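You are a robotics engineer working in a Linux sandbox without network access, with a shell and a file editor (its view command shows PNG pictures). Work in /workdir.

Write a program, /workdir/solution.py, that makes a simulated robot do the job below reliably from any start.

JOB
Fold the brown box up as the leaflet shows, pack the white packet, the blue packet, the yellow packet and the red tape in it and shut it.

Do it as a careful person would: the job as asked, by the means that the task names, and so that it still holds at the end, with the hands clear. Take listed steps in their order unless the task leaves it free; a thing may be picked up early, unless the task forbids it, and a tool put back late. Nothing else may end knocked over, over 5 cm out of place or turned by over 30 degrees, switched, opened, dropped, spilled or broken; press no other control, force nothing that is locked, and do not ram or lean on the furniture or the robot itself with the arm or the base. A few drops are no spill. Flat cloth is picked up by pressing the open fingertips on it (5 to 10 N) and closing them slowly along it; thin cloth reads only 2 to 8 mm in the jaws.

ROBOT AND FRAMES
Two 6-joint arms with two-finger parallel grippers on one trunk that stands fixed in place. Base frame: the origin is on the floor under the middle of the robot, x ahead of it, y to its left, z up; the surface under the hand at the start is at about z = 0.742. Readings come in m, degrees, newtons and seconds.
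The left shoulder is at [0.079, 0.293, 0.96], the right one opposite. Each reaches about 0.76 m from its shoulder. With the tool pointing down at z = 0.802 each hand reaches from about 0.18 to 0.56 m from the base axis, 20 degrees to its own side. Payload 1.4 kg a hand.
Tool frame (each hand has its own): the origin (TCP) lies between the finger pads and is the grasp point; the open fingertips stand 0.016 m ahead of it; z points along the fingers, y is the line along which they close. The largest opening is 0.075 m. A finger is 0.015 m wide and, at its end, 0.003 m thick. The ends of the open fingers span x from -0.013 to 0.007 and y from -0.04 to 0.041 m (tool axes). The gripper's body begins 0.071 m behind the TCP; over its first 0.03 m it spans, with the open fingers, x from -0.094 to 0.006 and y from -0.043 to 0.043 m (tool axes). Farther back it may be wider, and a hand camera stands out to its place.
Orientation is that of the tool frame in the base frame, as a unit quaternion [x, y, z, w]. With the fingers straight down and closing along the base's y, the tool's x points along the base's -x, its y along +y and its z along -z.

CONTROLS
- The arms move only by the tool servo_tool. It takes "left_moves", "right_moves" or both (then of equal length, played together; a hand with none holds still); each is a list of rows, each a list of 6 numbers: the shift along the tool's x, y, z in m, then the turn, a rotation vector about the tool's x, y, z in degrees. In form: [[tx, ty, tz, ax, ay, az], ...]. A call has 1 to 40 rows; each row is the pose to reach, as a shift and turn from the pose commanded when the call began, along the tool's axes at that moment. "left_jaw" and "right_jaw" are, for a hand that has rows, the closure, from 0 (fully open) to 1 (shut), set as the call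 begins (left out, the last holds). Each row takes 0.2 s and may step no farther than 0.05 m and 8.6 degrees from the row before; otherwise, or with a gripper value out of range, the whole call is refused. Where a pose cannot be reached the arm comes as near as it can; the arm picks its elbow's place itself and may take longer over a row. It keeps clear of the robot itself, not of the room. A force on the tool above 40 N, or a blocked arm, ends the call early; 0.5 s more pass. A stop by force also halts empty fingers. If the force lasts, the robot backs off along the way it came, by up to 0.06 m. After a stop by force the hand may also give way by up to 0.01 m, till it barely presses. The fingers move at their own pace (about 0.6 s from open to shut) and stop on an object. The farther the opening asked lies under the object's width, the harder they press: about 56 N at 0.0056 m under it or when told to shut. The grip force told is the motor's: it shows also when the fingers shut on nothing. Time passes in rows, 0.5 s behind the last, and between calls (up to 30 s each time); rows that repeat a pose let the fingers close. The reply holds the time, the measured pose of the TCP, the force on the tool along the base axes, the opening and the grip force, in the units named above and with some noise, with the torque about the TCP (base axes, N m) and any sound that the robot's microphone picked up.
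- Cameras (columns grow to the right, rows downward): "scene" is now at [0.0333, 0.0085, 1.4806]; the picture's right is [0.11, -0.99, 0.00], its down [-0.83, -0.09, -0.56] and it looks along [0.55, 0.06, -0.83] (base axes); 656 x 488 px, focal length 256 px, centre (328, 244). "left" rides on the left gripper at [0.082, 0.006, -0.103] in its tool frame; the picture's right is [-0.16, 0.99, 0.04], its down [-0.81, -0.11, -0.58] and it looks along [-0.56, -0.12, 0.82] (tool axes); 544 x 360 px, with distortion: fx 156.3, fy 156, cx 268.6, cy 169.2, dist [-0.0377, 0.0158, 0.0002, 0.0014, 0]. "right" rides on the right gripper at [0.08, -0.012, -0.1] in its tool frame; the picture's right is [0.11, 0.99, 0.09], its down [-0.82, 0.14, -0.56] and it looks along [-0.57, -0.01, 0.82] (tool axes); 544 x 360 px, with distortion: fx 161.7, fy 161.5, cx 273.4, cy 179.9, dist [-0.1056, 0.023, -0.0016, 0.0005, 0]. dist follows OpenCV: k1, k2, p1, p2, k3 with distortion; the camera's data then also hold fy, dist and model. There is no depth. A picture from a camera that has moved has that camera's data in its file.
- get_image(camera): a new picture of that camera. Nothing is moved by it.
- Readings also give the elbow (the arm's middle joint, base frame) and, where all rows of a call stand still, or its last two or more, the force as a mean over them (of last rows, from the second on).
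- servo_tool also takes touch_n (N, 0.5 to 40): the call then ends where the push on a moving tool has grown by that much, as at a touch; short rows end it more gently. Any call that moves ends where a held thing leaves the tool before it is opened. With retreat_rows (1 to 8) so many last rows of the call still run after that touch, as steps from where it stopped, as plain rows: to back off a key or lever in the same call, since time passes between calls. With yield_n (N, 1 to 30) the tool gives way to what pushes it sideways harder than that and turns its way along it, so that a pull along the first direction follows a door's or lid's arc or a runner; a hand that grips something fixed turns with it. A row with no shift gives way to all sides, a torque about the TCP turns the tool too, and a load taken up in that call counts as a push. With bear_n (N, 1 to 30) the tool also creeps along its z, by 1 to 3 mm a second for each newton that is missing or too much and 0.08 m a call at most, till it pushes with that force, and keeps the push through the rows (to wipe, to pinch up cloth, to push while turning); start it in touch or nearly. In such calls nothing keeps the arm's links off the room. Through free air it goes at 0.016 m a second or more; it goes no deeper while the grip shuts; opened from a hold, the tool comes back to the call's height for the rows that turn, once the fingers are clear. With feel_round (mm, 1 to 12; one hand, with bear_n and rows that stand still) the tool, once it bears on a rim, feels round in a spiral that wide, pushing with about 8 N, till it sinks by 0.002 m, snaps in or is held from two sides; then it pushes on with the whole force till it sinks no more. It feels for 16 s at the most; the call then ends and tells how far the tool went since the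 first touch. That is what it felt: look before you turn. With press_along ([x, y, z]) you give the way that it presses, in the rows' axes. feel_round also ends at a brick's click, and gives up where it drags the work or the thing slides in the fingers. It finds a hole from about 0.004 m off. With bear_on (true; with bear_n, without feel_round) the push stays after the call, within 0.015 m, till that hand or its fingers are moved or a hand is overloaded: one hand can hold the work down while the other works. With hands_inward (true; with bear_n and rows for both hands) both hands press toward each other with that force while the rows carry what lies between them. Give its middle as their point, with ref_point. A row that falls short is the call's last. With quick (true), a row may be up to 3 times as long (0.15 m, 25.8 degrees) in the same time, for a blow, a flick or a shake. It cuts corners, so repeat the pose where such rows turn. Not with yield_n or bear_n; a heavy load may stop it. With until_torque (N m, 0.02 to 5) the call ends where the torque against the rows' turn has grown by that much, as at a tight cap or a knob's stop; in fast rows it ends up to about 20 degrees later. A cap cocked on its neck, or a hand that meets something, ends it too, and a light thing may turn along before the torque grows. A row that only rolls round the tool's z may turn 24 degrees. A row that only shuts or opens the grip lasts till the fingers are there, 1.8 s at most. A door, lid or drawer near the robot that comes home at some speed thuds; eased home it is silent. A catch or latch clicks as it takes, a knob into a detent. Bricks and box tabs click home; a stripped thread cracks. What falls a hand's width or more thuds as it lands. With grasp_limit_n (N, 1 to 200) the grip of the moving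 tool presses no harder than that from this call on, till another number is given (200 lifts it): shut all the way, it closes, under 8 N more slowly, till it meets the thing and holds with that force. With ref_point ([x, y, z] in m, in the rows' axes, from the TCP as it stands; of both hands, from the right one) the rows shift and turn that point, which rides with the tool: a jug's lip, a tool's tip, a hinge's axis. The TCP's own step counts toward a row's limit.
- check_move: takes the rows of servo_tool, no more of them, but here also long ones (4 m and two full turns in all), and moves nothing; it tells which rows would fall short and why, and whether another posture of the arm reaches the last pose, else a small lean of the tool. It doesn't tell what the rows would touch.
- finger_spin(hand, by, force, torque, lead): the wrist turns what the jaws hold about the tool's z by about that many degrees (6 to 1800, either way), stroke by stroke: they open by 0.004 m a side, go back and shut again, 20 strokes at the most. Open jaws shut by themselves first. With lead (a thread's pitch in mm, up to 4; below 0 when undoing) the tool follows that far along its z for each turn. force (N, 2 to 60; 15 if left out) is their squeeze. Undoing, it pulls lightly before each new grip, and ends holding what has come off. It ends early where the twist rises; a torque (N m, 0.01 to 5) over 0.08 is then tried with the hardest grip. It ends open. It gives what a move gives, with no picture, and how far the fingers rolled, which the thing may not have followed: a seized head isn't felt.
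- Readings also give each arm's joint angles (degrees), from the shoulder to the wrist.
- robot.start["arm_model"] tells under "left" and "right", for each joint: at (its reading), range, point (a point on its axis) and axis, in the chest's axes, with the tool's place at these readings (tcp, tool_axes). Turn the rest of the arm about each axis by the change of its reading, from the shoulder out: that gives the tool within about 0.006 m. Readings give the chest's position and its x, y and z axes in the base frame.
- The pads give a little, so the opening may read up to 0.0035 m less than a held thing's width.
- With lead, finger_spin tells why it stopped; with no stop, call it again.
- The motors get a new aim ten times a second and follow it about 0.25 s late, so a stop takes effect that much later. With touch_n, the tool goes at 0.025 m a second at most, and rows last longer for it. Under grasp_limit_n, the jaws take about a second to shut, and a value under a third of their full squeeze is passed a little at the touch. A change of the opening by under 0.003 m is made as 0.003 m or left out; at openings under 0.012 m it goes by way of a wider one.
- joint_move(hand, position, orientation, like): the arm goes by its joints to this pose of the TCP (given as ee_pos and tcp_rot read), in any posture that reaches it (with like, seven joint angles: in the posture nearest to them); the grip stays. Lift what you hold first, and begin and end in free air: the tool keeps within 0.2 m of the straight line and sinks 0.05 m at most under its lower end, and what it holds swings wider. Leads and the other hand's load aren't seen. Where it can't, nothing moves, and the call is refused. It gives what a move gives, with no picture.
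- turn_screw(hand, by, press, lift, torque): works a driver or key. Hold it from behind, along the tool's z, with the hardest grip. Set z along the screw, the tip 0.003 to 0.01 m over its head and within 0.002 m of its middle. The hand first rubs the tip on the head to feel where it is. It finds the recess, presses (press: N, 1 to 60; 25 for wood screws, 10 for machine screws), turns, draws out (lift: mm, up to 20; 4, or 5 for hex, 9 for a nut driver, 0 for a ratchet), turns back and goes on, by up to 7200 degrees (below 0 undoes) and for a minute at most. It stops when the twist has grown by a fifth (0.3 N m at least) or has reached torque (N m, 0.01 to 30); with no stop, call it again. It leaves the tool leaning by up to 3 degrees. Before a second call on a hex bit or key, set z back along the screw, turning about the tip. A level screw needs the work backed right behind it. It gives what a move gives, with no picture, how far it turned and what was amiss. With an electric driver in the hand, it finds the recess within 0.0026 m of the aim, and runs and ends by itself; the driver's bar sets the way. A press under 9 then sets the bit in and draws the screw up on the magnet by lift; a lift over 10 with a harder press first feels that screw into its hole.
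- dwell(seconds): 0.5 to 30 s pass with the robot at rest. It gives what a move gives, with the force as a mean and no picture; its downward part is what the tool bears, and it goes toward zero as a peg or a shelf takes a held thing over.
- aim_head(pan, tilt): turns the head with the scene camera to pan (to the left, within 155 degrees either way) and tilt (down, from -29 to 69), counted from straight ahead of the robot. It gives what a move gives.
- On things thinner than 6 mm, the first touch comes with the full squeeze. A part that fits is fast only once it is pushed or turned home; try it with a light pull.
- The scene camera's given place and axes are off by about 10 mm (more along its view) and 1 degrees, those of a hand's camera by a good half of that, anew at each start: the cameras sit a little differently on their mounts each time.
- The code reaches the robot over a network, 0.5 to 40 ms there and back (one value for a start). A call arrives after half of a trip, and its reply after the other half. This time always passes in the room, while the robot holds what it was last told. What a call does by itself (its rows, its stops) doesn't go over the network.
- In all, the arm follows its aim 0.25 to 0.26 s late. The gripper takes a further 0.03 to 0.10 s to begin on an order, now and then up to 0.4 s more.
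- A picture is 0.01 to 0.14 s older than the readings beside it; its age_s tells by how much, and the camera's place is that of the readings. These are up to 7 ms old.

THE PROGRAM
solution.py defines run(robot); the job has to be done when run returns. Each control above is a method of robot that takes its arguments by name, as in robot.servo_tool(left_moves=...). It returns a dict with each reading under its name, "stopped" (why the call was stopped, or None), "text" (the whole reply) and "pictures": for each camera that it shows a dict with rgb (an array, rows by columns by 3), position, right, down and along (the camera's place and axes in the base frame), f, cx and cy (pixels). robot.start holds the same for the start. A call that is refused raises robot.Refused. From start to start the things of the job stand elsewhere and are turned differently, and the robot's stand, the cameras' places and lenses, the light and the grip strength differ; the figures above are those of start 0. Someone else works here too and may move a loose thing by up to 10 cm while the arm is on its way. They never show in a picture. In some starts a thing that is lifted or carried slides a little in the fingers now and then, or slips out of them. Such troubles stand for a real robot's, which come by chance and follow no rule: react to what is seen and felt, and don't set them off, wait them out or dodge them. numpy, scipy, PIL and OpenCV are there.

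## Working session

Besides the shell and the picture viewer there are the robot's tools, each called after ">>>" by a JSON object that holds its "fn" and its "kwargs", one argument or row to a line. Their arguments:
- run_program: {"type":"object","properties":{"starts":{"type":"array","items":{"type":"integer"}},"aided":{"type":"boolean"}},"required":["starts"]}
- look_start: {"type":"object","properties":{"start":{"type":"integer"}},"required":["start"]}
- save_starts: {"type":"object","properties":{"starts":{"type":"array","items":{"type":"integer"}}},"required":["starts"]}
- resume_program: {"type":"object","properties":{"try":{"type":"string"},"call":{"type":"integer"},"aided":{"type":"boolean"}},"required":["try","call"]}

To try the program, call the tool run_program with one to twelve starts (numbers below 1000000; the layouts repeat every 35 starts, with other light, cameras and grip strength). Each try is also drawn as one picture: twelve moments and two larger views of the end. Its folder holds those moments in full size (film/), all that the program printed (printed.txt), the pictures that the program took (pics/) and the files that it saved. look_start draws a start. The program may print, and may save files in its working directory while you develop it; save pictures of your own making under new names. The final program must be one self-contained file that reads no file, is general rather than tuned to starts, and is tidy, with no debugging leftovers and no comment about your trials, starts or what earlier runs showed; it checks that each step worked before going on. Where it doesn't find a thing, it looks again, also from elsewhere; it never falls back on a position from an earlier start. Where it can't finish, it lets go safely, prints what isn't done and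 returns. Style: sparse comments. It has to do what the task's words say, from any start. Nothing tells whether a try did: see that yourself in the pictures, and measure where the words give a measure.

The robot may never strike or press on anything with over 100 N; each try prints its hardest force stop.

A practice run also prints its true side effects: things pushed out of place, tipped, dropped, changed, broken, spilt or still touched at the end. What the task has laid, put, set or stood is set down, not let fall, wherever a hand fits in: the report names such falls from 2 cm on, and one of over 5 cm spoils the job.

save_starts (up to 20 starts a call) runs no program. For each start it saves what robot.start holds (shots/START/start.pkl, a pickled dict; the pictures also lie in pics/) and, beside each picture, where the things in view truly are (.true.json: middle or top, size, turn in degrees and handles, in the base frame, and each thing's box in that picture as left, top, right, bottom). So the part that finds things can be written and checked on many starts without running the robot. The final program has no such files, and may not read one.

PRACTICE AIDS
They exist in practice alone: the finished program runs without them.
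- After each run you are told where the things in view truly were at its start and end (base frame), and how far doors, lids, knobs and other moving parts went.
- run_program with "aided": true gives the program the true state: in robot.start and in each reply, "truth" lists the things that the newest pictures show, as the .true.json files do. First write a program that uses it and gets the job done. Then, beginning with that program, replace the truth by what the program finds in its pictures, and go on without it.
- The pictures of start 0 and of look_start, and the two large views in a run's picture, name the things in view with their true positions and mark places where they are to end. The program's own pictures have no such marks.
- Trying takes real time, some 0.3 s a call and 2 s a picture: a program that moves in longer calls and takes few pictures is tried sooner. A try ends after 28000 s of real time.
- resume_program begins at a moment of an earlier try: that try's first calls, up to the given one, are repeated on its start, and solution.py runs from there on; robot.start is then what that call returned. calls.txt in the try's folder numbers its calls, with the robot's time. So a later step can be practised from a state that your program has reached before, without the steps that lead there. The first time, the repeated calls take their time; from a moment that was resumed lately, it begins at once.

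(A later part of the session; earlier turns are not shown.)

```bash
cd /workdir/dev; cat kin.py arm.py body.py carton.py
```

```text
import heapq
from functools import lru_cache
from itertools import islice, product
from types import SimpleNamespace

import cv2
import numpy as np
from scipy import ndimage
from scipy.optimize import least_squares
from scipy.spatial import ConvexHull
from scipy.spatial.distance import cdist
from scipy.spatial.transform import Rotation

MM = 0.001
EX, EY, UP = np.eye(3)


WHYS = {}  #D
def log(*a):  #D
    with open('log.txt', 'a') as f: print(*a, file=f)  #D
class Failed(Exception):
    pass


class NoWay(Failed):
    pass


class Setback(Failed):
    pass


# ---------------------------------------------------------------- geometry


def unit(v):
    v = np.asarray(v, float)
    return v / np.maximum(np.linalg.norm(v, axis=-1, keepdims=True), 1e-12)


def sind(degrees):
    return np.sin(np.radians(degrees))


def cosd(degrees):
    return np.cos(np.radians(degrees))


def turn(vector):
    """Rotation matrix of a rotation vector in degrees."""
    return cv2.Rodrigues(np.radians(np.asarray(vector, float)))[0]


def turn_vector(matrix):
    return Rotation.from_matrix(matrix).as_rotvec(degrees=True)


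def frame(position=(0, 0, 0), axes=np.eye(3)):
    pose = np.eye(4)
    pose[:3, :3], pose[:3, 3] = axes, position
    return pose


def invert(pose):
    return frame(-pose[:3, :3].T @ pose[:3, 3], pose[:3, :3].T)


def apply(pose, points):
    return np.asarray(points, float) @ pose[:3, :3].T + pose[:3, 3]


def about(point, axis, degrees):
    """The motion that turns about a line."""
    axes = turn(np.asarray(axis, float) * degrees)
    return frame(point - axes @ point, axes)


def nudge(six):
    """A small motion, from three shifts in mm and three turns in degrees."""
    return frame(np.asarray(six[:3]) * MM, turn(six[3:6]))


def blend(a, b, share):
    spin = turn_vector(a[:3, :3].T @ b[:3, :3])
    return frame(a[:3, 3] + share * (b[:3, 3] - a[:3, 3]), a[:3, :3] @ turn(share * spin))


def gap(a, b):
    """Distance (m) and angle (degrees) between two poses."""
    cosine = (np.trace(a[:3, :3].T @ b[:3, :3]) - 1) / 2
    return np.linalg.norm(a[:3, 3] - b[:3, 3]), np.degrees(np.arccos(np.clip(cosine, -1, 1)))
from kin import *

# ---------------------------------------------------------------- arms

JOINTS = [0, 1, 3, 4, 5, 6]
SQUARE = np.array([0.0, 0.0, 90.0, 90.0, 90.0, 0.0])
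STRAIGHTEST = 32.0
DOWN = np.diag([-1.0, 1.0, -1.0])
TIP = frame([0, 0, 0.016])
SAG = np.array([0, 0.07, 0.02, 0.5, 0.5, 0.5])  # degrees per N m
SOFTNESS = np.degrees(1 / np.array([80.0, 80, 80, 10, 10, 10]))
FRICTION = np.array([0.17, 0.38, 0.26, 0.2, 0.2, 0.2])  # degrees of lag


class Arm:
    """One arm with its calibration. Its poses are those of the point between the fingertips."""

    def __init__(self, name, model, chest):
        self.name = name
        self.range = np.array(model["range"])[JOINTS]
        self.range[2, 0] = STRAIGHTEST
        self.points, self.axes = [], []
        pose = frame(chest)
        for j, angle in zip(JOINTS, SQUARE):
            point, axis = np.array(model["point"][j]), unit(model["axis"][j])
            self.points.append(apply(pose, point))
            self.axes.append(np.round(pose[:3, :3] @ axis))
            pose = pose @ about(point, axis, angle - model["at"][j])
        tool_axes = np.round(pose[:3, :3] @ np.array(model["tool_axes"]).T)
        self.tool = frame(apply(pose, model["tcp"]), tool_axes) @ TIP
        self.wrist = np.array([*self.points[3][:2], self.points[4][2]])
        self.offsets, self.foot, self.mount = np.zeros(6), np.eye(4), np.eye(4)
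        self.shift = np.zeros(3)
        self.aim = self.read = self.goal = None
        self.push, self.lead = np.zeros(6), np.zeros(6)
        self.opening, self.force = 0.075, np.zeros(3)

    def links(self, angles):
        poses, pose = [], np.eye(4)
        for point, axis, angle in zip(self.points, self.axes, angles - SQUARE):
            pose = pose @ about(point, axis, angle)
            poses.append(pose)
        return poses

    def forward(self, angles):
        return self.links(angles)[-1] @ self.tool

    def inverse(self, pose):
        """Joint angles for a pose, and their least distance from a limit."""
        foot, shoulder, elbow, fore = self.points[:4]
        motion = pose @ invert(self.tool)
        wrist = apply(motion, self.wrist) - foot
        heading = np.arctan2(wrist[1], wrist[0])
        m = turn(-np.degrees(heading) * UP) @ motion[:3, :3]
        pitch, roll = np.arctan2(m[0, 2], m[2, 2]), np.arctan2(m[1, 0], m[1, 1])
        lean = -np.arcsin(np.clip(m[1, 2], -1, 1))
        drop = fore[2] - self.wrist[2]
        out = np.hypot(*wrist[:2]) + drop * np.sin(pitch) - (shoulder - foot)[0]
        high = wrist[2] + drop * np.cos(pitch) - (shoulder - foot)[2]
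        upper, lower = np.linalg.norm(elbow - shoulder), np.linalg.norm(fore - elbow)
        cosine = (out ** 2 + high ** 2 - upper ** 2 - lower ** 2) / (2 * upper * lower)
        bend = np.arccos(np.clip(cosine, -1, 1))
        first = np.arctan2(out, high) - np.arctan2(lower * np.sin(bend), upper + lower * np.cos(bend))
        second = bend + np.arctan2((fore - elbow)[2], (fore - elbow)[0])
        angles = np.degrees([heading * self.axes[0][2], first, second, np.pi + pitch - first - second,
                             np.pi / 2 + lean * self.axes[4][0], roll * self.axes[5][2]])
        return angles, self.margin(angles) - 200 * max(cosine - 1, 0)

    def margin(self, angles):
        return min(np.min(angles - self.range[:, 0]), np.min(self.range[:, 1] - angles))

    def sag(self, angles):
        links, p = self.links(angles), self.points
        middles = [p[0], (p[1] + p[2]) / 2, (p[2] + p[3]) / 2, p[3] + [0.02, 0, -0.05], self.wrist,
                   self.wrist + [-0.01, 0, -0.08]]
        weights = 9.8 * np.array([0, 1.4, 1.0, 0.45, 0.35, 0.6])
        places = np.array([apply(link, middle) for link, middle in zip(links, middles)])
        torques = np.zeros(6)
        for j, link in enumerate(links):
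            lever, axis = weights[j:] @ (places[j:] - apply(link, p[j])), link[:3, :3] @ self.axes[j]
            torques[j] = lever[0] * axis[1] - lever[1] * axis[0]
        return SAG * torques

    def base(self, angles):
        """The readings' error as a whole. Its shift dwindles as the arm gets straight."""
        outward = abs(self.shift @ turn(angles[0] * self.axes[0])[:, 0]) / MM
        return frame(self.shift * min(1, 0.415 * max(angles[2] - 14, 1) / max(outward, 0.1))) @ self.foot

    def to_true(self, read, push=np.zeros(6)):
        angles = self.inverse(read)[0]
        give = SAG * self.torques(angles, push) if np.any(push) else 0
        return self.base(angles) @ self.forward(angles + self.offsets + self.sag(angles) - give)

    def solve(self, pose):
        """The links' true angles for a pose, and their distance from a limit."""
        angles = self.inverse(frame(-self.shift) @ pose)[0]
        for _ in range(2):
            angles, margin = self.inverse(invert(self.base(angles)) @ pose)
        return angles, min(margin, self.margin(angles - self.offsets))

    def torques(self, angles, push):
        links = self.links(angles)
        tip = (links[-1] @ self.tool)[:3, 3]
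        return np.array([(np.cross(tip - apply(link, point), push[:3]) + push[3:]) @ link[:3, :3] @ axis
                         for link, point, axis in zip(links, self.points, self.axes)])

    def motors(self, pose, push=np.zeros(6)):
        """The motors' angles for a pose, and what must be added to them to push with a force."""
        angles = self.solve(pose)[0]
        give = self.torques(angles, push) * (SOFTNESS + SAG) if np.any(push) else 0
        return angles - self.offsets - self.sag(angles), give

    def lack(self):
        """The push that the fingertips lack to be at their goal."""
        angles = self.solve(self.goal)[0]
        levers = np.array([self.torques(angles, way) for way in np.eye(6)[:3]])
        return np.r_[np.linalg.solve(levers * np.radians(SOFTNESS) @ levers.T, (self.goal - self.pose)[:3, 3]), 0, 0, 0]

    @property
    def pose(self):
        return self.to_true(self.read, self.push)
from arm import *

# ---------------------------------------------------------------- the robot's shape


def corners(xs, ys, zs):
    return np.array([[x, y, z] for x in xs for y in ys for z in zs], float)


FINGER = np.vstack([corners((-7.5, 7.5), (0, 3), [0]), corners((-60, 7.5), (0, 22), [-72])]) * MM
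PALM = corners((-94, 7), (-48, 48), (-87, -112)) * MM
KNUCKLE = np.vstack([corners((-44, 7.5), (0, 17), [-48]), corners((-90, 7.5), (0, 26), (-70, -87))]) * MM
CAMERA = np.vstack([corners((66, 100), (-20, 20), (-104, -140)), corners([0], (-12, 12), (-125, -150))]) * MM
TRUNK = np.array([[[-0.1, -0.43, 0.79], [0.152, 0.43, 0.862]]] +
                 [[[-0.02, y - 0.06, 0.86], [0.125, y + 0.06, 0.99]] for y in (-0.293, 0.293)])


class Solid:
    def __init__(self, points):
        self.points, self.planes = points, np.unique(ConvexHull(points).equations.round(6), axis=0)

    def distance(self, points):
        return np.min((points @ self.planes[:, :3].T + self.planes[:, 3]).max(1), initial=1)


JAW_PARTS, HAND_PARTS = [Solid(FINGER), Solid(KNUCKLE)], [Solid(PALM), Solid(CAMERA)]


class Shape:
    """An arm in one posture: its hand as convex solids, the rest as a chain of balls."""

    RADII = np.r_[[0.042] * 7, [0.04] * 7, [0.036] * 6]

    def __init__(self, arm, angles, opening, base=np.eye(4)):
        links = base @ np.array(arm.links(angles))
        self.pose, self.opening = links[5] @ arm.tool, opening
        shoulder, elbow, fore = (apply(links[j], arm.points[j]) for j in (1, 2, 3))
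        wrist, palm = apply(links[3], arm.wrist), apply(self.pose, [-0.044, 0, -0.135])
        self.balls = np.vstack([np.linspace(shoulder, elbow, 7),
                                np.linspace(apply(links[2], arm.points[2] + [0.03, 0, 0.055]), fore, 7),
                                np.linspace(wrist, palm, 3), apply(links[3], arm.wrist + [[0, 0, 0.035], [0.035, 0, 0], [0.03, 0, 0.04]])])
        jaw = np.vstack([FINGER, KNUCKLE]) + EY * opening / 2
        self.corners = apply(self.pose, np.vstack([jaw[:4], jaw[:4] * [1, -1, 1], jaw[4:], jaw[4:] * [1, -1, 1], PALM, CAMERA]))

    def bodies(self):
        """Convex bodies that cover the arm."""
        cube = corners((-1, 1), (-1, 1), (-1, 1)) * 0.034
        jaws = [(part + EY * self.opening / 2) * [1, sign, 1] for part in (FINGER, KNUCKLE) for sign in (1, -1)]
        return [apply(self.pose, part) for part in (*jaws, PALM, CAMERA)] + \
            [np.vstack([self.balls[a] + cube, self.balls[b] + cube]) for a, b in ((0, 6), (6, 7), (7, 13), (13, 19), (18, 19), (17, 16))]

    def distance(self, points, fingers=True):
        local = apply(invert(self.pose), points)
        local = local[np.linalg.norm(local - [0, 0, -0.08], axis=1) < 0.18]
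        folded = np.c_[local[:, 0], np.abs(local[:, 1]) - self.opening / 2, local[:, 2]]
        folded = folded[fingers | (folded[:, 1] > MM)]
        return min(*(part.distance(local) for part in HAND_PARTS), *(part.distance(folded) for part in JAW_PARTS[not fingers:]),
                   np.min(cdist(points, self.balls) - self.RADII, initial=1))

    def from_trunk(self):
        points = np.vstack([self.corners, self.balls[10:]])[:, None]
        away = np.linalg.norm(points - np.clip(points, TRUNK[:, 0], TRUNK[:, 1]), axis=2).min(1)
        return np.min(away - np.r_[np.zeros(len(self.corners)), self.RADII[10:]])

    def from_arm(self, other):
        return min(self.distance(other.corners), other.distance(self.corners),
                   self.distance(other.balls) - 0.04, other.distance(self.balls) - 0.04)
from body import *

# ---------------------------------------------------------------- the box

CARD = 3.0


def mirrored(half):
    return np.vstack([half, (np.array(half) * [-1, 1])[::-1]])


def rim(polygon, step=5):
    """Points (mm) along a counter-clockwise polygon, with the directions of its edges."""
    points, ways = [], []
    for a, b in zip(polygon, np.roll(polygon, -1, 0)):
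        count = int(np.linalg.norm(b - a) / step)
        for k in range(count if count > 1 else 0):
            points.append([*(a + (b - a) * (k + 0.5) / count), 0])
            ways.append([*unit(b - a), 0])
    return np.array(points), np.array(ways)


class Panel:
    """A part of the blank, in mm as it lies flat. Its hinge's frame has x along the crease and y out into the panel."""

    def __init__(self, parent, crease, out, outline):
        self.parent, self.outline = parent, np.array(outline, float)
        self.hinge = frame(np.r_[crease, 0] * MM, np.stack([np.cross(out, UP), out, UP], 1))
        self.length = np.max((self.outline - crease) @ out[:2])
        edges = np.roll(self.outline, -1, 0) - self.outline
        normals = unit(edges[:, ::-1] * [1, -1])
        self.lines = np.c_[normals, -(normals * self.outline).sum(1)]
        grid = corners(*(np.arange(a, b, 12) for a, b in zip(self.outline.min(0), self.outline.max(0))), [0])
        self.points = np.vstack([rim(self.outline, 8)[0], np.c_[self.outline, 0 * edges[:, 0]],
                                 grid[self.outside(grid) < -5]]) * MM

    @lru_cache(4096)
    def turned(self, angle):
        return about(self.hinge[:3, 3], self.hinge[:3, 0], angle)

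    def outside(self, points):
        return (points[..., :2] @ self.lines[:, :2].T + self.lines[:, 2]).max(-1)


def cut_blank():
    panels = {
        "floor": Panel(None, (0, 0), EY, mirrored([[91.5, -96.6], [91.5, 96.6]])),
        "front wall": Panel("floor", (0, -96.6), -EY, mirrored([[93, -147.7], [93, -96.6]])),
        "wall top": Panel("front wall", (0, -147.7), -EY, mirrored([[88.7, -154.3], [88.7, -147.7]])),
        "inner wall": Panel("wall top", (0, -154.3), -EY, mirrored([[86.3, -205], [88.7, -154.3]])),
        "back wall": Panel("floor", (0, 96.6), EY, mirrored([[92, 96.6], [92, 147.6]])),
        "lid": Panel("back wall", (0, 147.6), EY, mirrored([[87.5, 147.6], [87.5, 330]])),
        "flap": Panel("lid", (0, 330), EY, mirrored([[83.5, 330], [71, 373]]))}
    for side, sign in (("right ", 1), ("left ", -1)):
        for name, parent, crease, out, outline in (
                ("side", "floor", (91.5, 0), EX, [[91.5, -93], [142.5, -93], [142.5, 93], [91.5, 93]]),
                ("front ear", side + "side", (118, -93), -EY, [[94.5, -154.5], [130, -154.5], [141, -133], [141, -93], [94.5, -93]]),
                ("back ear", side + "side", (118, 93), EY, [[94.5, 93], [141, 93], [141, 131], [130, 151], [94.5, 151]]),
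                ("wing", "lid", (87.5, 253), EX, [[87.5, 152], [100, 157], [112, 168], [122, 182], [131, 200], [131, 307], [87.5, 323]])):
            flip = np.array([sign, 1])
            panels[side + name] = Panel(parent, crease * flip, out * [sign, 1, 1], (outline * flip)[::sign])
    return panels


PANELS = cut_blank()


class Carton:
    """The box: the pose of its floor and the angles of its creases."""

    def __init__(self, pose, angles=None):
        self.pose, self.angles, self.frames = pose, {**dict.fromkeys(PANELS, 0.0), **(angles or {})}, {None: pose}
        for name, panel in PANELS.items():
            self.frames[name] = self.frames[panel.parent] @ panel.turned(self.angles[name])

    def bent(self, angles):
        return Carton(self.pose, {**self.angles, **angles})

    def moved(self, motion):
        return Carton(motion @ self.pose, self.angles)

    def crease(self, name):
        """A panel's hinge, length and angle. The wall's top counts to both the walls that it joins."""
        panel = PANELS["wall top" if name == "inner wall" else name]
        hinge = self.frames[panel.parent] @ panel.hinge
        last, reach = ("wall top", 8) if name == "front wall" else (name, PANELS[name].length)
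        edge = apply(invert(hinge) @ self.frames[last] @ PANELS[last].hinge, reach * MM * EY) / MM
        return hinge, np.hypot(*edge[1:]), np.degrees(np.arctan2(-edge[1], edge[2])) + 90

    def cloud(self, names=PANELS):
        return np.vstack([np.zeros((0, 3))] + [apply(self.frames[name], PANELS[name].points) for name in names])


def family(name):
    """A panel with those that hang on it."""
    return {name}.union(*(family(child) for child, panel in PANELS.items() if panel.parent == name))


# ---------------------------------------------------------------- the things to pack

SIZES = {"white packet": (58, 46, 22), "blue packet": (58, 42, 21), "yellow packet": (55, 36, 20), "red tape": (54, 54, 19)}


class Thing:
    """A packet or the tape. Its pose is that of the middle of its underside."""

    def __init__(self, name, pose, size=None):
        self.name, self.pose, self.size = name, pose, np.array(SIZES[name] if size is None else size, float)
        self.round = self.size[0] == self.size[1]
        spokes = np.arange(0, 360, 30) if self.round else np.arange(45, 360, 90)
        self.outline = np.c_[cosd(spokes), sind(spokes)] * self.size[:2] / (2 if self.round else np.sqrt(2))
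        edge = np.vstack([rim(self.outline)[0], np.c_[self.outline, 0 * spokes]])
        self.cloud = apply(pose, np.vstack([edge * share + self.size[2] * level * UP for share, level in ((1, 0.4), (1, 1), (0.5, 1))]) * MM)

    def moved(self, motion):
        return Thing(self.name, motion @ self.pose, self.size)
```

```bash
cd /workdir/dev; cat vis.py rig.py watch.py
```

```text
from carton import *

# ---------------------------------------------------------------- pictures


class View:
    """A picture with its camera."""

    def __init__(self, picture):
        self.rgb = np.asarray(picture["rgb"], np.float32)
        self.focal = np.array([picture["f"], picture.get("fy", picture["f"])])
        self.centre = np.array([picture["cx"], picture["cy"]]) - 0.5
        self.dist = np.array(picture.get("dist", np.zeros(5)), float)
        u, _, v = np.linalg.svd(np.stack([picture["right"], picture["down"], picture["along"]], 1))
        self.given = self.pose = frame(picture["position"], u @ v)
        self.arm = self.angles = None
        self.hidden = np.zeros(self.rgb.shape[:2], np.uint8)

    def placed(self, head, play=0):
        """The camera's true pose."""
        arm = self.arm
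        if arm is None:
            return self.given @ head
        return arm.base(self.angles) @ arm.forward(self.angles + arm.offsets + play) @ arm.bracket @ arm.mount

    def hide(self, body):
        """Masks a convex body, given in the camera's frame."""
        ahead = body[np.hypot(body[:, 0], body[:, 1]) < 3 * body[:, 2]]
        if len(ahead) > 2:
            hull = cv2.convexHull(self.pixels(ahead).astype(np.int32))
            cv2.fillConvexPoly(self.hidden, hull, 1)
            cv2.polylines(self.hidden, [hull], True, 1, 14 if self.arm else 5)

    def pixels(self, local):
        depth = np.maximum(local[..., 2], 1e-3)
        if not self.dist.any():
            return np.float32(self.centre) + np.float32(self.focal) * local[..., :2] / depth[..., None]
        x, y = local[..., 0] / depth, local[..., 1] / depth
        k1, k2, p1, p2, k3 = self.dist
        r = np.minimum(x * x + y * y, 9)
        scale = 1 + r * (k1 + r * (k2 + r * k3))
        return self.centre + self.focal * np.stack([x * scale + 2 * p1 * x * y + p2 * (r + 2 * x * x),
                                                    y * scale + 2 * p2 * x * y + p1 * (r + 2 * y * y)], -1)

    def project(self, points):
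        return self.pixels(apply(invert(self.pose), points))

    def shows(self, local, border=4):
        pixels = self.pixels(local)
        framed = np.all((pixels > border) & (pixels < np.array(self.rgb.shape[1::-1]) - border), -1)
        return framed & (local[..., 2] > 0.02) & (np.hypot(local[..., 0], local[..., 1]) < 2 * local[..., 2])


def sample(image, pixels):
    pixels = np.asarray(pixels, np.float32)
    if pixels.ndim == 2:
        return sample(image, pixels[None])[0]
    return cv2.remap(image, pixels[..., 0], pixels[..., 1], cv2.INTER_LINEAR, borderMode=cv2.BORDER_REPLICATE)


OUTLINE = mirrored([
    [32, -205], [34, -208], [66, -208], [68, -205], [86.3, -205], [88.7, -154.5], [130, -154.5], [141, -133],
    [141, -93], [142.5, -93], [142.5, 93], [141, 93], [141, 131], [130, 151], [88, 152], [100, 157], [112, 168],
    [122, 182], [131, 200], [131, 307], [88, 323], [83.5, 330], [71, 373]])
LEAFLET = mirrored([[210, 0], [210, 307]])
STAND = frame(axes=turn(-90 * UP) @ turn(59.7 * EX))
TABLE = np.array([[0, -408], [545, -408], [545, 408], [0, 408]], float)


def seek(view, feature, outline, pose, spans, inset=np.eye(4)):
    """The pose within spans (mm, mm, degrees) at which a feature best falls off across an outline, and how well it does."""
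    points, ways = rim(outline, 14)
    feature = np.where(view.hidden, np.nan, cv2.GaussianBlur(feature, (0, 0), 0.7)).astype(np.float32)

    def scan(pose, spans, step):
        margin = np.cross(UP, ways) * max(step, 4)
        pairs = apply(inset, np.vstack([points + margin, points - margin]) * MM)
        shifts = corners(*(np.arange(-span, span + 1, step) for span in spans[:2]), [0]) * MM
        seen, found = invert(view.pose) @ pose, []
        for yaw in np.arange(-spans[2], spans[2] + 0.01, step / 3):
            spin = about(pairs.mean(0), UP, yaw)
            local = np.float32(shifts @ seen[:3, :3].T)[:, None] + np.float32(apply(seen @ spin, pairs))
            scores = np.nan_to_num(np.tanh(np.subtract(*np.hsplit(sample(feature, view.pixels(local)), 2)))).mean(1)
            found.append((pose @ frame(shifts[scores.argmax()]) @ spin, scores.max()))
        return sorted(found, key=lambda entry: -entry[1])

    closer = [scan(rough, (20, 20, 4), 4)[0] for rough, _ in scan(pose, spans, min(9, spans[0] / 10))[:10]]
    return scan(max(closer, key=lambda entry: entry[1])[0], (6, 6, 1.5), 1.5)[0]


def trace_blank(view, box, reaches):
    """Fits the flat blank's outline. Gives its pose in the camera's frame with the covariance, or None."""
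    pose = invert(view.pose) @ box
    inner = apply(pose, [[x, y, 0] for x in np.linspace(-0.06, 0.06, 9) for y in np.linspace(-0.15, 0.3, 30)])
    if view.shows(inner).sum() < 20:
        return None
    colours = sample(view.rgb, view.pixels(inner[view.shows(inner)]))
    card = np.median(colours[colours.sum(1) >= 0.6 * np.percentile(colours.sum(1), 85)], 0)
    warmth = (view.rgb[..., 0] - view.rgb[..., 2]) / max(card[0] - card[2], 20)
    points, ways = rim(OUTLINE)
    points = (points + 1.5 * UP) * MM
    for reach in reaches:
        local = apply(pose, points)
        pixels = view.pixels(local)
        along = unit(view.pixels(apply(pose, points + ways * MM)) - pixels)
        normals = along[:, ::-1] * [-1, 1]
        steps = np.arange(-reach - 2, reach + 2.1, 0.5)
        lines = pixels[:, None] + steps[:, None] * normals[:, None]
        profile = sum(sample(warmth, lines + k * along[:, None]) for k in (-1, 0, 1)) / 3
        fall = -2 * ndimage.gaussian_filter1d(profile, 1.5, axis=1, order=1)
        peak, row = fall[:, 4:-4].argmax(1) + 4, np.arange(len(points))
        before, top, after = fall[row, peak - 1], fall[row, peak], fall[row, peak + 1]
        shift = steps[peak] + 0.25 * np.clip((before - after) / (before - 2 * top + after - 1e-9), -2, 2)
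        found = pixels + shift[:, None] * normals
        good = view.shows(local) & (top > 0.1) & (top >= before) & (top >= after) & (sample(view.hidden, found) == 0)
        if good.sum() < 60:
            return None
        trace = points[good], found[good], normals[good]
        fit = least_squares(lambda x: np.r_[misfit(view, nudge(x) @ pose, trace), x[:3] * reach * 0.03],
                            np.zeros(6), loss="cauchy", f_scale=max(reach / 6, 0.4))
        pose = nudge(fit.x) @ pose
    close = np.abs(misfit(view, pose, trace)) < 0.7
    if close.sum() < max(60, 0.6 * (view.shows(local) & (sample(view.hidden, pixels) == 0)).sum()):
        return None
    slopes = np.stack([misfit(view, nudge(0.1 * e) @ pose, trace) - misfit(view, pose, trace) for e in np.eye(6)], 1)
    return pose, np.linalg.inv(100 * slopes[close].T @ slopes[close])


def misfit(view, pose, trace):
    points, found, normals = trace
    return ((view.pixels(apply(pose, points)) - found) * normals).sum(1)


def six(pose):
    return np.r_[pose[:3, 3] / MM, turn_vector(pose[:3, :3])]


PLAY = np.array([0.12, 0.06, 0.06, 0.15, 0.15, 0.2])


def calibrate(arms, box, traced):
    """Fits the arms' errors, the cameras' mounts and the blank's pose to the traced views."""
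    arm_spread = [0.6, 0.6, 0.5, 3, 2, 4, 3, 4, 9, 0.4, 0.3, 0.3, 20, 20, 10, 0.3, 0.6, 0.05]
    spread = np.array(2 * arm_spread + [8, 8, 18, 1, 1, 1] + [40, 40, 15, 5])

    weights = []
    for view, (_, doubt) in traced:
        still = view.placed(np.eye(4))
        moves = np.array([six(invert(view.placed(np.eye(4), play)) @ still) for play in np.diag(PLAY)])
        weights.append(np.linalg.cholesky(np.linalg.inv(doubt + moves.T @ moves)).T)

    def misses(x):
        x = x * spread
        for arm, part in zip(arms, (x[:18], x[18:36])):
            foot = frame(arm.points[0] - 0.03 * UP)
            arm.offsets, arm.mount, arm.shift = part[:6], nudge(part[6:12]), part[12:15] * MM
            arm.foot = foot @ frame(axes=turn(part[15:] - 0.65 * EY)) @ invert(foot)
        head, place = nudge(x[36:42]), box @ nudge([*x[42:45], 0, 0, x[45]])
        return head, place, np.array([weight @ six(invert(view.placed(head)) @ place @ invert(seen))
                                      for weight, (view, (seen, _)) in zip(weights, traced)])

    def residuals(x):
        seen, homes = misses(x)[2].ravel(), [frame([0.35, arm.points[0][1], 0.85], DOWN) for arm in arms]
        return np.concatenate([seen, x] + [(arm.to_true(home) - home)[:3, 3] / 0.006 for arm, home in zip(arms, homes)])

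    x = least_squares(residuals, np.zeros(len(spread)), loss="soft_l1", f_scale=3).x
    return *misses(x), x * spread
from vis import *

# ---------------------------------------------------------------- robot

SEEN_FINGER = np.array([[3, 0, 0], [-4, 0, 0], [3, 3, 0], [-4, 3, 0], [8, 0, -70], [8, 34, -70], [-35, 0, -70], [-35, 28, -70], [5, 5, -90], [-60, 0, -90]]) * MM
SEEN_PALM = corners((-94, 8), (-48, 48), (-85, -125)) * MM
PLATE = corners((-0.06, 0.125), (-0.405, 0.405), [0.893])


class Rig:
    def __init__(self, robot):
        self.robot = robot
        start = robot.start
        self.arms = [Arm(name, start["arm_model"][name], start["chest position"]) for name in ("left", "right")]
        self.left, self.right = self.arms
        self.head, self.clicks = np.eye(4), 0
        self.note(start)
        for arm in self.arms:
            arm.aim = arm.goal = arm.read
            arm.bracket = invert(arm.read) @ View(start["pictures"][arm.name]).given

    def note(self, reply):
        for arm in self.arms:
            axes = Rotation.from_quat(reply[arm.name + "_tcp_rot"]).as_matrix()
            arm.read = frame(reply[arm.name + "_ee_pos"], axes) @ TIP
            arm.opening, arm.force = reply[arm.name + "_opening"], np.array(reply[arm.name + "_wrist_force"])
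        self.clicks += sum(line.count("click") for line in reply["text"].splitlines() if line.startswith("heard"))
        return reply

    def shape(self, arm, pose, opening):
        angles = arm.solve(pose)[0]
        return Shape(arm, angles, opening, arm.base(angles))

    def look(self, arm=None):
        name = arm.name if arm else "scene"
        view = View(self.robot.get_image(camera=name)["pictures"][name])
        if arm:
            angles = arm.inverse(view.given @ invert(arm.bracket))[0]
            view.arm, view.angles = arm, angles + arm.sag(angles) - SAG * arm.torques(angles, arm.push)
        view.pose = view.placed(self.head)
        view.hide(apply(invert(view.pose), PLATE))
        for other in self.arms:
            if other is arm:
                finger = SEEN_FINGER + EY * arm.opening / 2
                for body in (SEEN_PALM, finger, finger * [1, -1, 1]):
                    view.hide(apply(invert(arm.bracket @ arm.mount), body))
            else:
                for body in self.shape(other, other.pose, other.opening).bodies():
                    view.hide(apply(invert(view.pose), body))
        return view

    def jump(self, arm, pose):
        tcp = arm.forward(arm.motors(pose)[0]) @ invert(TIP)
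        self.note(self.robot.joint_move(hand=arm.name, position=tcp[:3, 3].tolist(),
                                        orientation=Rotation.from_matrix(tcp[:3, :3]).as_quat().tolist()))
        arm.aim, arm.goal = tcp @ TIP, pose

    def send(self, rows, jaws=None, **options):
        """Plays rows of motor-side poses."""
        count = max(len(r) for r in rows.values())
        rows = {arm: r + [r[-1]] * (count - len(r)) for arm, r in rows.items()}
        for first in range(0, count, 40):
            call = dict(options)
            for arm, poses in rows.items():
                steps = [TIP @ invert(arm.aim) @ pose @ invert(TIP) for pose in poses[first:first + 40]]
                call[arm.name + "_moves"] = [[*map(float, s[:3, 3]), *map(float, turn_vector(s[:3, :3]))] for s in steps]
                if jaws and arm in jaws:
                    call[arm.name + "_jaw"] = float(np.clip(1 - jaws[arm] / 0.075, 0, 1))
            reply = self.note(self.robot.servo_tool(**call))
            short = reply["stopped"] or "out of reach" in reply["text"]
            for arm, poses in rows.items():
                arm.aim = poses[first:first + 40][-1]
            for arm in self.arms if reply["stopped"] else rows if short else ():
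                arm.aim, arm.goal, arm.push = arm.read, arm.pose, np.zeros(6)
            self.robot.moved(self, {a: p[first:first + 40] for a, p in rows.items()}, reply)  #D
            if short:
                break
        return reply

    def move(self, paths, speed=0.08, jaws=None, wait=0, **options):
        """Moves the fingertips in straight lines. A path's entry is a pose, or a pose with the force to push with."""
        paths = {arm: [(arm.goal, arm.push)] + [w if isinstance(w, tuple) else (w, np.zeros(6))
                                                for w in (p if isinstance(p, list) else [p])] for arm, p in paths.items()}
        rows, last = {arm: [] for arm in paths}, {arm: arm.motors(arm.goal)[0] for arm in paths}
        for k in range(1, max(map(len, paths.values()))):
            legs = {arm: (*p[min(k - 1, len(p) - 1)], *p[min(k, len(p) - 1)]) for arm, p in paths.items()}
            count = int(1 + max(max(gap(a, b)[0] / (0.2 * speed), gap(a, b)[1] / 7 + np.linalg.norm(f - g) / 4)
                                for a, f, b, g in legs.values()))
            for arm, (a, f, b, g) in legs.items():
                for share in np.arange(1, count + 1) / count:
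                    arm.goal, arm.push = blend(a, b, share), f + share * (g - f)
                    angles, give = arm.motors(arm.goal, arm.push)
                    arm.lead, last[arm] = np.clip(arm.lead + 2 * (angles - last[arm]), -FRICTION, FRICTION), angles
                    rows[arm].append(arm.forward(angles + give + arm.lead))
        return self.send({arm: r + r[-1:] * wait for arm, r in rows.items()}, jaws, **options)

    def swing(self, arm, pose, route=(), opening=None):
        """Moves by the joints, through the postures of a route."""
        stops = [arm.inverse(arm.aim)[0], *(angles - arm.offsets for angles in route), arm.motors(pose)[0]]
        arm.goal, arm.push, arm.lead = pose, np.zeros(6), np.clip(stops[-1] - stops[-2], -FRICTION, FRICTION)
        stops[-1], rows = stops[-1] + arm.lead, []
        for a, b in zip(stops, stops[1:]):
            for count in range(1, 200):
                poses = [arm.forward(angles) for angles in np.linspace(a, b, count + 1)]
                if all(np.all(np.less(gap(p, q), (0.035, 8))) for p, q in zip(poses, poses[1:])):
                    break
            rows += poses[1:] + poses[-1:]
        return self.send({arm: rows}, None if opening is None else {arm: opening})

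    def settle(self, arm, pose, within=0.001, tries=3):
        for _ in range(tries):
            miss = pose[:3, 3] - arm.pose[:3, 3]
            if np.linalg.norm(miss) < within:
                break
            self.move({arm: frame(miss) @ arm.goal}, wait=1)

    def parked(self, arm):
        side = 1 if arm is self.left else -1
        return frame([0.2, 0.52 * side, 1.0], turn(UP * 55 * side) @ DOWN)
from plan import *

# ---------------------------------------------------------------- looking


class Watcher(Planner):
    def survey_poses(self, arm):
        """Poses that show the blank to the hand's camera with the joints set as differently as may be."""
        random, found, box = np.random.default_rng(0), [], self.box.pose
        edge = apply(box, rim(OUTLINE, 15)[0] * MM)
        others = [self.shape(self.other(arm), self.parked(self.other(arm)), 0.075)]
        for tries in range(8000):
            place = apply(box, random.uniform([-0.1, -0.3, 0.09], [0.18, 0.3, 0.18]))
            heading = np.degrees(np.arctan2(*(place - arm.points[0])[1::-1]))
            pitch, lean, roll = random.uniform([-55, -40, -95], [15, 40, 95])
            pose = frame(place, turn(heading * UP) @ turn(pitch * EY) @ turn(lean * EX) @ turn(roll * UP) @ DOWN)
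            seen = apply(invert(pose @ arm.bracket), edge)
            x, y = (seen[:, :2] / np.maximum(seen[:, 2:], 1e-3)).T
            if np.mean((np.abs(x) < 1.5) & (y > -0.95) & (y < np.where(np.abs(x) > 0.9, 0.8, 0))) < 0.62 - tries / 50000:
                continue
            angles, margin = arm.inverse(pose)
            if margin > 6 and self.room(arm, angles, 0.075, edge, edge, others) > 1.3:
                found.append((angles / [20, 25, 30, 25, 25, 60], pose))
            if len(found) == 80:
                break
        chosen = found[:1]
        while len(chosen) < min(7, len(found)):
            chosen.append(max(found, key=lambda f: min(np.linalg.norm(f[0] - c[0]) for c in chosen)))
        return [pose for _, pose in sorted(chosen, key=lambda c: c[0][5])]

    def find_table(self, view):
        near = self.box.pose @ frame([-0.22, 0.08, -CARD / 2 * MM], turn(180 * UP))
        leaflet, score = seek(view, 5 * np.log(view.rgb.min(2) + 10), LEAFLET, near, (150, 280, 39), STAND)
        table, _ = seek(view, 3 * np.log(view.rgb.sum(2) + 30), TABLE, leaflet @ frame([-0.355, 0, 0]), (30, 30, 3))
        log('table %.2f %.2f' % (score, _), six(table), six(invert(table) @ leaflet))  #D
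        self.furnish(table, leaflet)

    def furnish(self, table, leaflet):
        """Sets up what the arms keep clear of: the leaflet and whatever may stand beyond the table's ends."""
        self.table = table
        self.leaflet = apply(leaflet @ STAND, corners(np.linspace(-210, 210, 29), np.linspace(0, 307, 21), [0]) * MM)
        beyond = corners(range(-150, 500, 20), [sign * y for sign in (1, -1) for y in (435, 455, 480, 505, 540, 580)], [0])
        beyond[:, 2] = np.clip(np.abs(beyond[:, 1]) - 425, 15, 80)
        self.beyond = apply(table, beyond * MM)

    def survey(self):
        """Finds the blank and uses it as a target to calibrate the arms and cameras."""
        for arm in self.arms:
            self.jump(arm, arm.forward(np.r_[arm.inverse(arm.read)[0][0], arm.inverse(self.parked(arm))[0][1:]]))
            self.jump(arm, self.parked(arm))
        self.robot.aim_head(pan=-15, tilt=60)
        self.things = {}
        views = [self.look()]
        warmth = 15 * (views[0].rgb[..., 0] - views[0].rgb[..., 2]) / (views[0].rgb.sum(2) + 30)
        box, score = seek(views[0], warmth, OUTLINE, frame([0.45, 0, 0.7435], turn(180 * UP)), (300, 480, 180))
        self.box = Carton(box)
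        self.find_table(views[0])
        for arm in self.arms:
            for pose in self.survey_poses(arm):
                self.travel(arm, Stance(pose, 0.075))
                views.append(self.look(arm))
            self.park(arm)
        for reaches in ((30, 25, 16, 10, 6, 3, 2), (12, 6, 3, 2, 2)):
            traced = [(view, trace_blank(view, box, reaches if view.arm else (5, 3, 2))) for view in views]
            self.head, box, misses, x = calibrate(self.arms, box, [t for t in traced if t[1]])
            for view in views:
                view.pose = view.placed(self.head)
        self.box = Carton(box)
        self.find_table(views[0])
        for arm in self.arms:
            arm.goal = arm.pose
        log('survey %.2f' % score, ''.join('01'[t[1] is not None] for t in traced), np.abs(misses).max(1), '\n', x[:18], '\n', x[18:36], '\n', x[36:42], box[:3, 3] * 1000, turn_vector(box[:3, :3]))  #D
        return views

    def peeks(self, place, distance):
        """Pictures of a place from one vantage after another."""
        ways = self.pokes(place, (15, 0, 30, 45, 60), (0, -60, 60))
        for way in self.ranked(ways, lambda way: [Stance(frame(place, way.axes), 0.075).backed(distance)]):
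            self.park(self.other(way.arm))
            self.travel(way.arm, way.path[0])
            yield self.look(way.arm)
```

```bash
cd /workdir/dev; cat plan.py job.py
```

```text
from rig import *

# ---------------------------------------------------------------- planning


class Stance:
    """A hand's pose and opening, the force and torque that it pushes with, and the box as it then is."""

    def __init__(self, pose, opening=0.0, push=(), box=None):
        self.pose, self.opening, self.push, self.box = pose, opening, np.r_[push, np.zeros(6)][:6], box

    def but(self, **changes):
        return Stance(**{**vars(self), **changes})

    def shifted(self, shift):
        return self.but(pose=frame(shift) @ self.pose, push=())

    def backed(self, distance):
        return self.shifted(-distance * self.pose[:3, 2])


class Straddle(SimpleNamespace):
    """A way to hold the jaws across a crease. Places are (out, up) in mm from the crease."""

    def at(self, inner, tilt, opening, press=0.0, share=0.0, moment=0.0, drag=0.0):
        """The inner fingertip at a place; the press acts that share of the way to the outer one."""
        axes = turn(tilt * EX)
        across = axes[:, 1] * opening * MM
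        middle = np.r_[self.along, inner] * MM + across / 2 + axes[:, 2] * 7.5 * MM * abs(sind(self.lean))
        pose = self.hinge @ frame(middle, axes @ turn(self.lean * EY) @ turn(self.flip * UP) @ DOWN)
        torque = np.cross(self.hinge[:3, :3] @ across * (share - 0.5), -press * UP) + moment * self.hinge[:3, 0]
        return Stance(pose, opening * MM, np.r_[-press * UP - drag * self.hinge[:3, 1], torque])

    def around(self, box, name, radius, opening=0.0):
        """The fingers to both sides of a panel, that far from its crease."""
        way = Straddle(**{**vars(self), "hinge": box.frames[name] @ PANELS[name].hinge})
        return way.at((radius, opening / 2), -90, opening).but(box=box)


class Poke(SimpleNamespace):
    """A way to hold the fingers, with fixed axes, against the card."""

    EDGES = np.vstack([np.linspace(FINGER[k], FINGER[k + 4], 25) * [1, sign, 1] for k in (1, 3) for sign in (1, -1)])

    def at(self, place, press=0.0, opening=0.0):
        """The fingertips' lowest corner at the height of a place."""
        rise = np.abs(self.axes[2, :2]) @ [0.0075, 0.003 + opening / 2]
        return Stance(frame(place + rise * UP, self.axes), opening, -press * UP)

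    def against(self, box, name, point, force=0.0, palm=False, opening=0.0):
        """At a point (mm, in the hinge's frame) of a panel's outer face."""
        panel, face = PANELS[name], box.frames[name]
        axes = face[:3, :3].T @ self.axes
        tip = apply(panel.hinge, np.r_[point, 0] * MM) - np.sign(self.axes[2, 1]) * axes[:, 1] * opening / 2
        hand = np.vstack([self.EDGES, *[KNUCKLE, KNUCKLE * [1, -1, 1]] * palm])
        edges = (tip + np.vstack([hand + np.sign(hand) * EY * opening / 2, *[PALM] * palm]) @ axes.T) / MM
        sunk = np.max(edges[panel.outside(edges) < 0, 2]) + CARD / 2
        return Stance(frame(apply(face, tip - sunk * MM * UP), self.axes), opening, force * face[:3, 2], box)


def first(ways, what):
    for way in ways:
        return way
    raise NoWay(f"no hand gets at {what}")


class Planner(Rig):
    demand = 0.0

    def other(self, arm):
        return self.left if arm is self.right else self.right

    def straddles(self, name, places, leans=(0,), tilts=(0,), arms=None):
        hinge = self.box.crease(name)[0]
        return [Straddle(arm=arm, hinge=hinge, along=along, flip=flip, lean=lean, tilt=tilt,
                         cost=abs(lean) / 60 + abs(along - places[0]) / 400 + (tilts[0] - tilt) / 25)
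                for arm, along, flip, lean, tilt in product(arms or self.arms, places, (0, 180), leans, tilts)]

    def pokes(self, place, leans=(15, 0, 30, 42), rolls=(0, -45, 45, -90, 90), banks=(0,), arms=None):
        """Ways that lean out from the shoulder."""
        ways = []
        for arm, lean, roll, bank in product(arms or self.arms, leans, rolls, banks):
            heading = np.degrees(np.arctan2(*(place - arm.points[0])[1::-1]))
            axes = turn(heading * UP) @ turn(-lean * EY) @ turn(bank * EX) @ turn(roll * UP) @ DOWN
            ways.append(Poke(arm=arm, axes=axes, place=place, cost=(abs(lean - leans[0]) + abs(bank)) / 60 + abs(roll) / 400))
            ways[-1].dbg = lean, roll, bank  #D
        return ways

    def squared(self, arm, tilts, leans=(0, 15, -15, 30, -30, 40), spins=(0, 180), **more):
        """Ways that are square to the box: tilted toward its front and leaning toward its right."""
        return [Poke(arm=arm, axes=self.box.pose[:3, :3] @ turn(tilt * EX) @ turn(lean * EY) @ turn(spin * UP) @ DOWN,
                     dbg=(tilt, lean, spin),  #D
                     cost=abs(lean) / 60 + abs(tilt - tilts[0]) / 40, **more) for tilt, lean, spin in product(tilts, leans, spins)]

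    def clutter(self, but=()):
        return np.vstack([self.beyond] + [thing.cloud for name, thing in self.things.items() if name not in but])

    def on_table(self, points):
        """How far inside the table's edges points lie."""
        local = apply(invert(self.table), points)[..., :2]
        return np.min(np.minimum(local - TABLE[0] * MM, TABLE[2] * MM - local))

    def room(self, arm, angles, opening, cloud, touched, others):
        """How free a posture is: under 0 it is barred, from 1 on it is roomy."""
        shape = Shape(arm, angles, opening, arm.base(angles))
        lowest = min(shape.corners[8:, 2].min(), (shape.balls[:, 2] - shape.RADII).min())
        rooms = (shape.from_trunk() - 0.02, shape.distance(self.leaflet) - 0.01, lowest - self.table[2, 3] - 0.006,
                 min(map(shape.from_arm, others)) - 0.025, 2 * (shape.distance(cloud) - 0.003),
                 2 * (shape.distance(touched, fingers=False) - 0.003))
        self.why = "plate leaflet table arm things touched".split()[np.argmin(rooms)]  #D
        return min(rooms) / 0.015

    def ease(self, arm, path, touched, others):
        """The least room along a path of stances."""
        least, postures = 1.0, []
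        for stance in path:
            angles, margin = arm.solve(stance.pose)
            self.why = "reach"  #D
            if margin > 0 and np.any(stance.push):
                asked, force = sum(arm.motors(stance.pose, stance.push)), stance.push[:3]
                margin = min(margin, arm.margin(asked))
                least = min(least, Shape(arm, asked, stance.opening).from_trunk() / 0.015 - 1)
                if least < self.demand: self.why = "virtual"  #D
                if force[2] < -6:
                    least = min(least, self.on_table(stance.pose[:3, 3] + np.cross(force, stance.push[3:]) / (force @ force)) / 0.015 - 0.7)
                    if least < self.demand and self.why == "reach": self.why = "edge"  #D
            least = min(least, (margin - 1) / 8)
            if least < self.demand or postures and abs(angles[5] - postures[-1][5]) > 120:
                return -1
            postures.append(angles)
        for angles, stance in zip(postures, path):
            box = stance.box or self.box
            cloud = np.vstack([self.clutter(touched), box.cloud(set(PANELS) - set(touched))])
            least = min(least, self.room(arm, angles, stance.opening, cloud, box.cloud(set(PANELS) & set(touched)), others))
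            if least < self.demand:
                self.why += str(path.index(stance))  #D
                break
        return least

    def ranked(self, ways, path, touched=(), beside=None):
        """The ways that are free along their paths, best first. The other arm is parked or at the stances beside."""
        others = {self.other(arm): [self.shape(arm, stance.pose, stance.opening) for stance in beside or [Stance(self.parked(arm))]]
                  for arm in self.arms}
        queue = sorted((way.cost - 1, k, False) for k, way in enumerate(ways))
        while queue:
            _, k, tried = heapq.heappop(queue)
            way = ways[k]
            if tried:
                yield way
                continue
            way.path = path(way)
            ease = self.ease(way.arm, way.path, touched, others[way.arm])
            way.ease = ease; WHYS[self.why] = WHYS.get(self.why, 0) + 1  #D
            if ease >= self.demand:
                heapq.heappush(queue, (way.cost - ease, k, True))

    def pins(self, way, spots, force, beside=None):
        """Ways for the other hand to hold the box down at one of the spots (mm on the flat blank)."""
        def path(pin):
            stance = pin.at(pin.place, force)
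            return [stance.backed(0.08), stance.backed(0.04), stance]

        ways = [pin for spot in spots for pin in self.pokes(apply(self.box.pose, np.r_[spot, CARD / 2] * MM),
                                                            banks=(0, -20, 20, -35, 35), arms=[self.other(way.arm)])]
        touched = {name for name, panel in PANELS.items() if panel.outside(np.array(spots)).min() < 0}
        return self.ranked(ways, path, touched, beside or way.path[::len(way.path) // 6 + 1] + way.path[-1:])

    def pinned(self, ways, spots, force):
        return ((way, pin) for way in islice(ways, 3) for pin in self.pins(way, spots, force))

    def travel(self, arm, stance):
        """Takes a hand through free air to a stance."""
        start, end = arm.solve(arm.goal)[0], arm.solve(stance.pose)[0]
        other = self.shape(self.other(arm), self.other(arm).goal, self.other(arm).opening)
        cloud, opening, table = np.vstack([self.clutter(), self.box.cloud()]), max(arm.opening, stance.opening or 0), self.table[2, 3]

        def room(angles):
            tips = apply(arm.base(angles) @ arm.forward(angles), [[0, -opening / 2, 0], [0, opening / 2, 0]])
            return min(self.room(arm, angles, opening, cloud, cloud[:0], [other]), (tips[:, 2].min() - table) / 0.015)

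        def raised(pose, height):
            place = np.r_[pose[:2, 3], max(pose[2, 3], table + height)]
            return np.clip(arm.solve(frame(place, pose[:3, :3]))[0], *(arm.range + [10, -10]).T)

        def drawn_in(angles, posture):
            return np.r_[angles[0], posture, angles[5]]

        routes = [[]] + [[raised(arm.goal, h), raised(stance.pose, h)] for h in (0.1, 0.15, 0.22)]
        routes += [[route[0], drawn_in(start, posture), drawn_in(end, posture), route[1]]
                   for posture in ([15, 95, 65, 90], [-10, 105, 50, 90], [-20, 85, 50, 90]) for route in routes[1:3]]
        ends, best = (room(start), room(end)), (-np.inf, None)
        for route in routes:
            stops = [start, *route, end]
            path = np.vstack([np.linspace(a, b, int(np.max(np.abs(b - a) / [2, 2, 2, 5, 5, 8])) + 2) for a, b in zip(stops, stops[1:])])
            away = [np.max(np.abs(path - angles) / [4, 4, 4, 10, 10, 20], 1) for angles in (start, end)]
            wanted = np.minimum(1.5, np.minimum(ends[0] + away[0] / 2, ends[1] + away[1] / 2) - 0.3)
            lack = min(room(angles) - want for angles, want in zip(path, wanted))
            best = max(best, (lack, route), key=lambda found: found[0])
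            if lack >= 0:
                break
        if best[0] < 0: log('  travel lacks %.1f' % best[0], len(best[1]), arm.name)  #D
        if best[0] < -1.6:
            raise Failed(f"the {arm.name} arm has no free way")
        self.swing(arm, stance.pose, best[1], stance.opening)
        if np.abs(arm.inverse(arm.read)[0] - arm.motors(stance.pose)[0]).max() > 0.8:
            self.jump(arm, stance.pose)

    def park(self, *arms):
        for arm in arms:
            if gap(arm.goal, self.parked(arm))[0] > 0.02:
                self.travel(arm, Stance(self.parked(arm), None))

    def go(self, arm, *stances, **options):
        """Goes through stances. A stop because something has left the jaws slackens both arms; they take up their stances again."""
        jaws, other = options.pop("jaws", {arm: stances[-1].opening}), self.other(arm)
        paths, kept = {arm: [(stance.pose, stance.push) for stance in stances]}, [(other.goal, other.push)]
        for _ in range(4):
            stopped = self.move(paths, jaws=jaws, **options)["stopped"]
            if "held thing" not in (stopped or ""):
                break
            paths = {arm: paths[arm][-1:], other: kept}
        if stopped:
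            raise Setback(f"the {arm.name} hand was stopped")

    def land(self, arm, above, stance):
        """Comes down to a stance and lets its push build up."""
        self.travel(arm, above)
        self.go(arm, stance.shifted(0.005 * unit((above.pose - stance.pose)[:3, 3])))
        self.settle(arm, arm.goal)
        light = unit(stance.push) * min(np.linalg.norm(stance.push), 4.5)
        self.go(arm, *(stance.but(push=light * k / 3) for k in range(4)), stance, speed=0.013, wait=1)

    def leave(self, arm, above):
        self.go(arm, above.but(pose=blend(arm.goal, above.pose, 0.02)), above)

    def insist(self, arm, stance, most, **options):
        """Goes to a stance against a load, pushing with as much as it takes up to a limit."""
        push = arm.push + 0.7 * arm.lack()
        self.go(arm, stance.but(push=push * most / max(np.linalg.norm(push), most)), **options)

    def withdraw(self):
        """Lets go and takes the hands off the work."""
        for arm in self.arms:
            if gap(arm.goal, self.parked(arm))[0] > 0.02:
                here = Stance(arm.pose, min(arm.opening + 0.02 * (arm.opening > 0.001), 0.075))
                rise = np.clip(self.table[2, 3] + 0.1 - here.pose[2, 3], 0.01, 0.1)
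                for stance in (here, here.backed(0.003), here.backed(rise / 2).shifted(rise / 2 * UP)):
                    self.move({arm: stance.pose}, jaws={arm: stance.opening}, wait=2, grasp_limit_n=200)
from pack import *

# ---------------------------------------------------------------- the job


class Job(Packer):
    def possible(self, moves, pose, without=()):
        """Whether the moves would have roomy ways with the box at a pose."""
        kept = self.box, self.things
        self.box, self.demand = Carton(pose, self.box.angles), 0.3
        self.things = {name: thing for name, thing in self.things.items() if name not in without}
        try:
            for move, *arguments in moves:
                next(move(*arguments))
            return True
        except NoWay:
            return False
        finally:
            (self.box, self.things), self.demand = kept, 0.0

    def act(self, move, *arguments):
        try:
            for ways in move(*arguments):
                self.planned(move, arguments, ways)  #D
                pass
        except Setback as setback:
            log('  SETBACK', setback)  #D
            self.withdraw()
            self.watch(None, {})

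    def do(self, *move, then=()):
        """Makes a move; first brings the box to where it and the later ones can be made."""
        for _ in range(6):
            try:
                for later, *arguments in then:
                    next(later(*arguments))
                return self.act(*move)
            except NoWay as lack:
                log('  no way', lack, WHYS); WHYS.clear()  #D
                for course, swept, blocking in self.courses():
                    if self.possible([move, *then], course[-1], blocking) and self.possible([(self.drag, course)], course[0], blocking):
                        break
                else:
                    raise lack
            log('  course', six(course[-1])[[0, 1, 5]], blocking)  #D
            if blocking:
                self.act(self.carry, blocking[0], lambda thing: self.spots(thing, swept))
            else:
                self.act(self.drag, course)
        raise Failed("the box doesn't get to a place where it can be worked on")

    def centre(self):
        """Slides the box to a handier place, if there is one."""
        for course, _, blocking in self.courses():
            if not blocking and self.awkwardness(course[-1]) < self.awkwardness(self.box.pose) - 0.04:
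                if self.possible([(self.drag, course)], self.box.pose):
                    return self.act(self.drag, course)

    def crease(self, name, enough, held):
        for _ in range(10):
            if self.box.crease(name)[2] >= enough:
                return
            self.do(self.fold_ear if "ear" in name else self.stroke, name, held)
        raise Failed(f"the {name} doesn't stay folded")

    def pack(self):
        for _ in range(20):
            loose = [name for name, thing in self.things.items() if not self.packed(thing)]
            if not loose:
                return
            moves = [(self.carry, name, self.slots) for name in loose] + [(self.carry, name, self.spots) for name in loose]
            for move in moves + [(self.slide, name) for name in loose]:
                try:
                    self.act(*move)
                    break
                except NoWay:
                    pass
            else:
                raise NoWay(f"no hand gets at the {loose[0]}")
        raise Failed("the things don't get into the box")

    def work(self):
        for side in SIDES[::1 if self.box.pose[0, 3] < 0.39 else -1]:
            self.crease(side, 72, 138)
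            self.centre()
        for ear in ("left front", "right front", "left back", "right back"):
            self.crease(ear + " ear", 80, 150)
        self.crease("inner wall", 42, 92)
        self.do(self.crease_top)
        self.crease("front wall", 54, 96)
        self.do(self.roll_front)
        self.do(self.lock_front, 0)
        self.centre()
        for side in ("left", "right"):
            self.crease(side + " wing", 87, 155)
        self.crease("flap", 45, 97)
        self.do(self.raise_back, then=[(self.shut,)])
        self.pack()
        self.act(self.shut)
```

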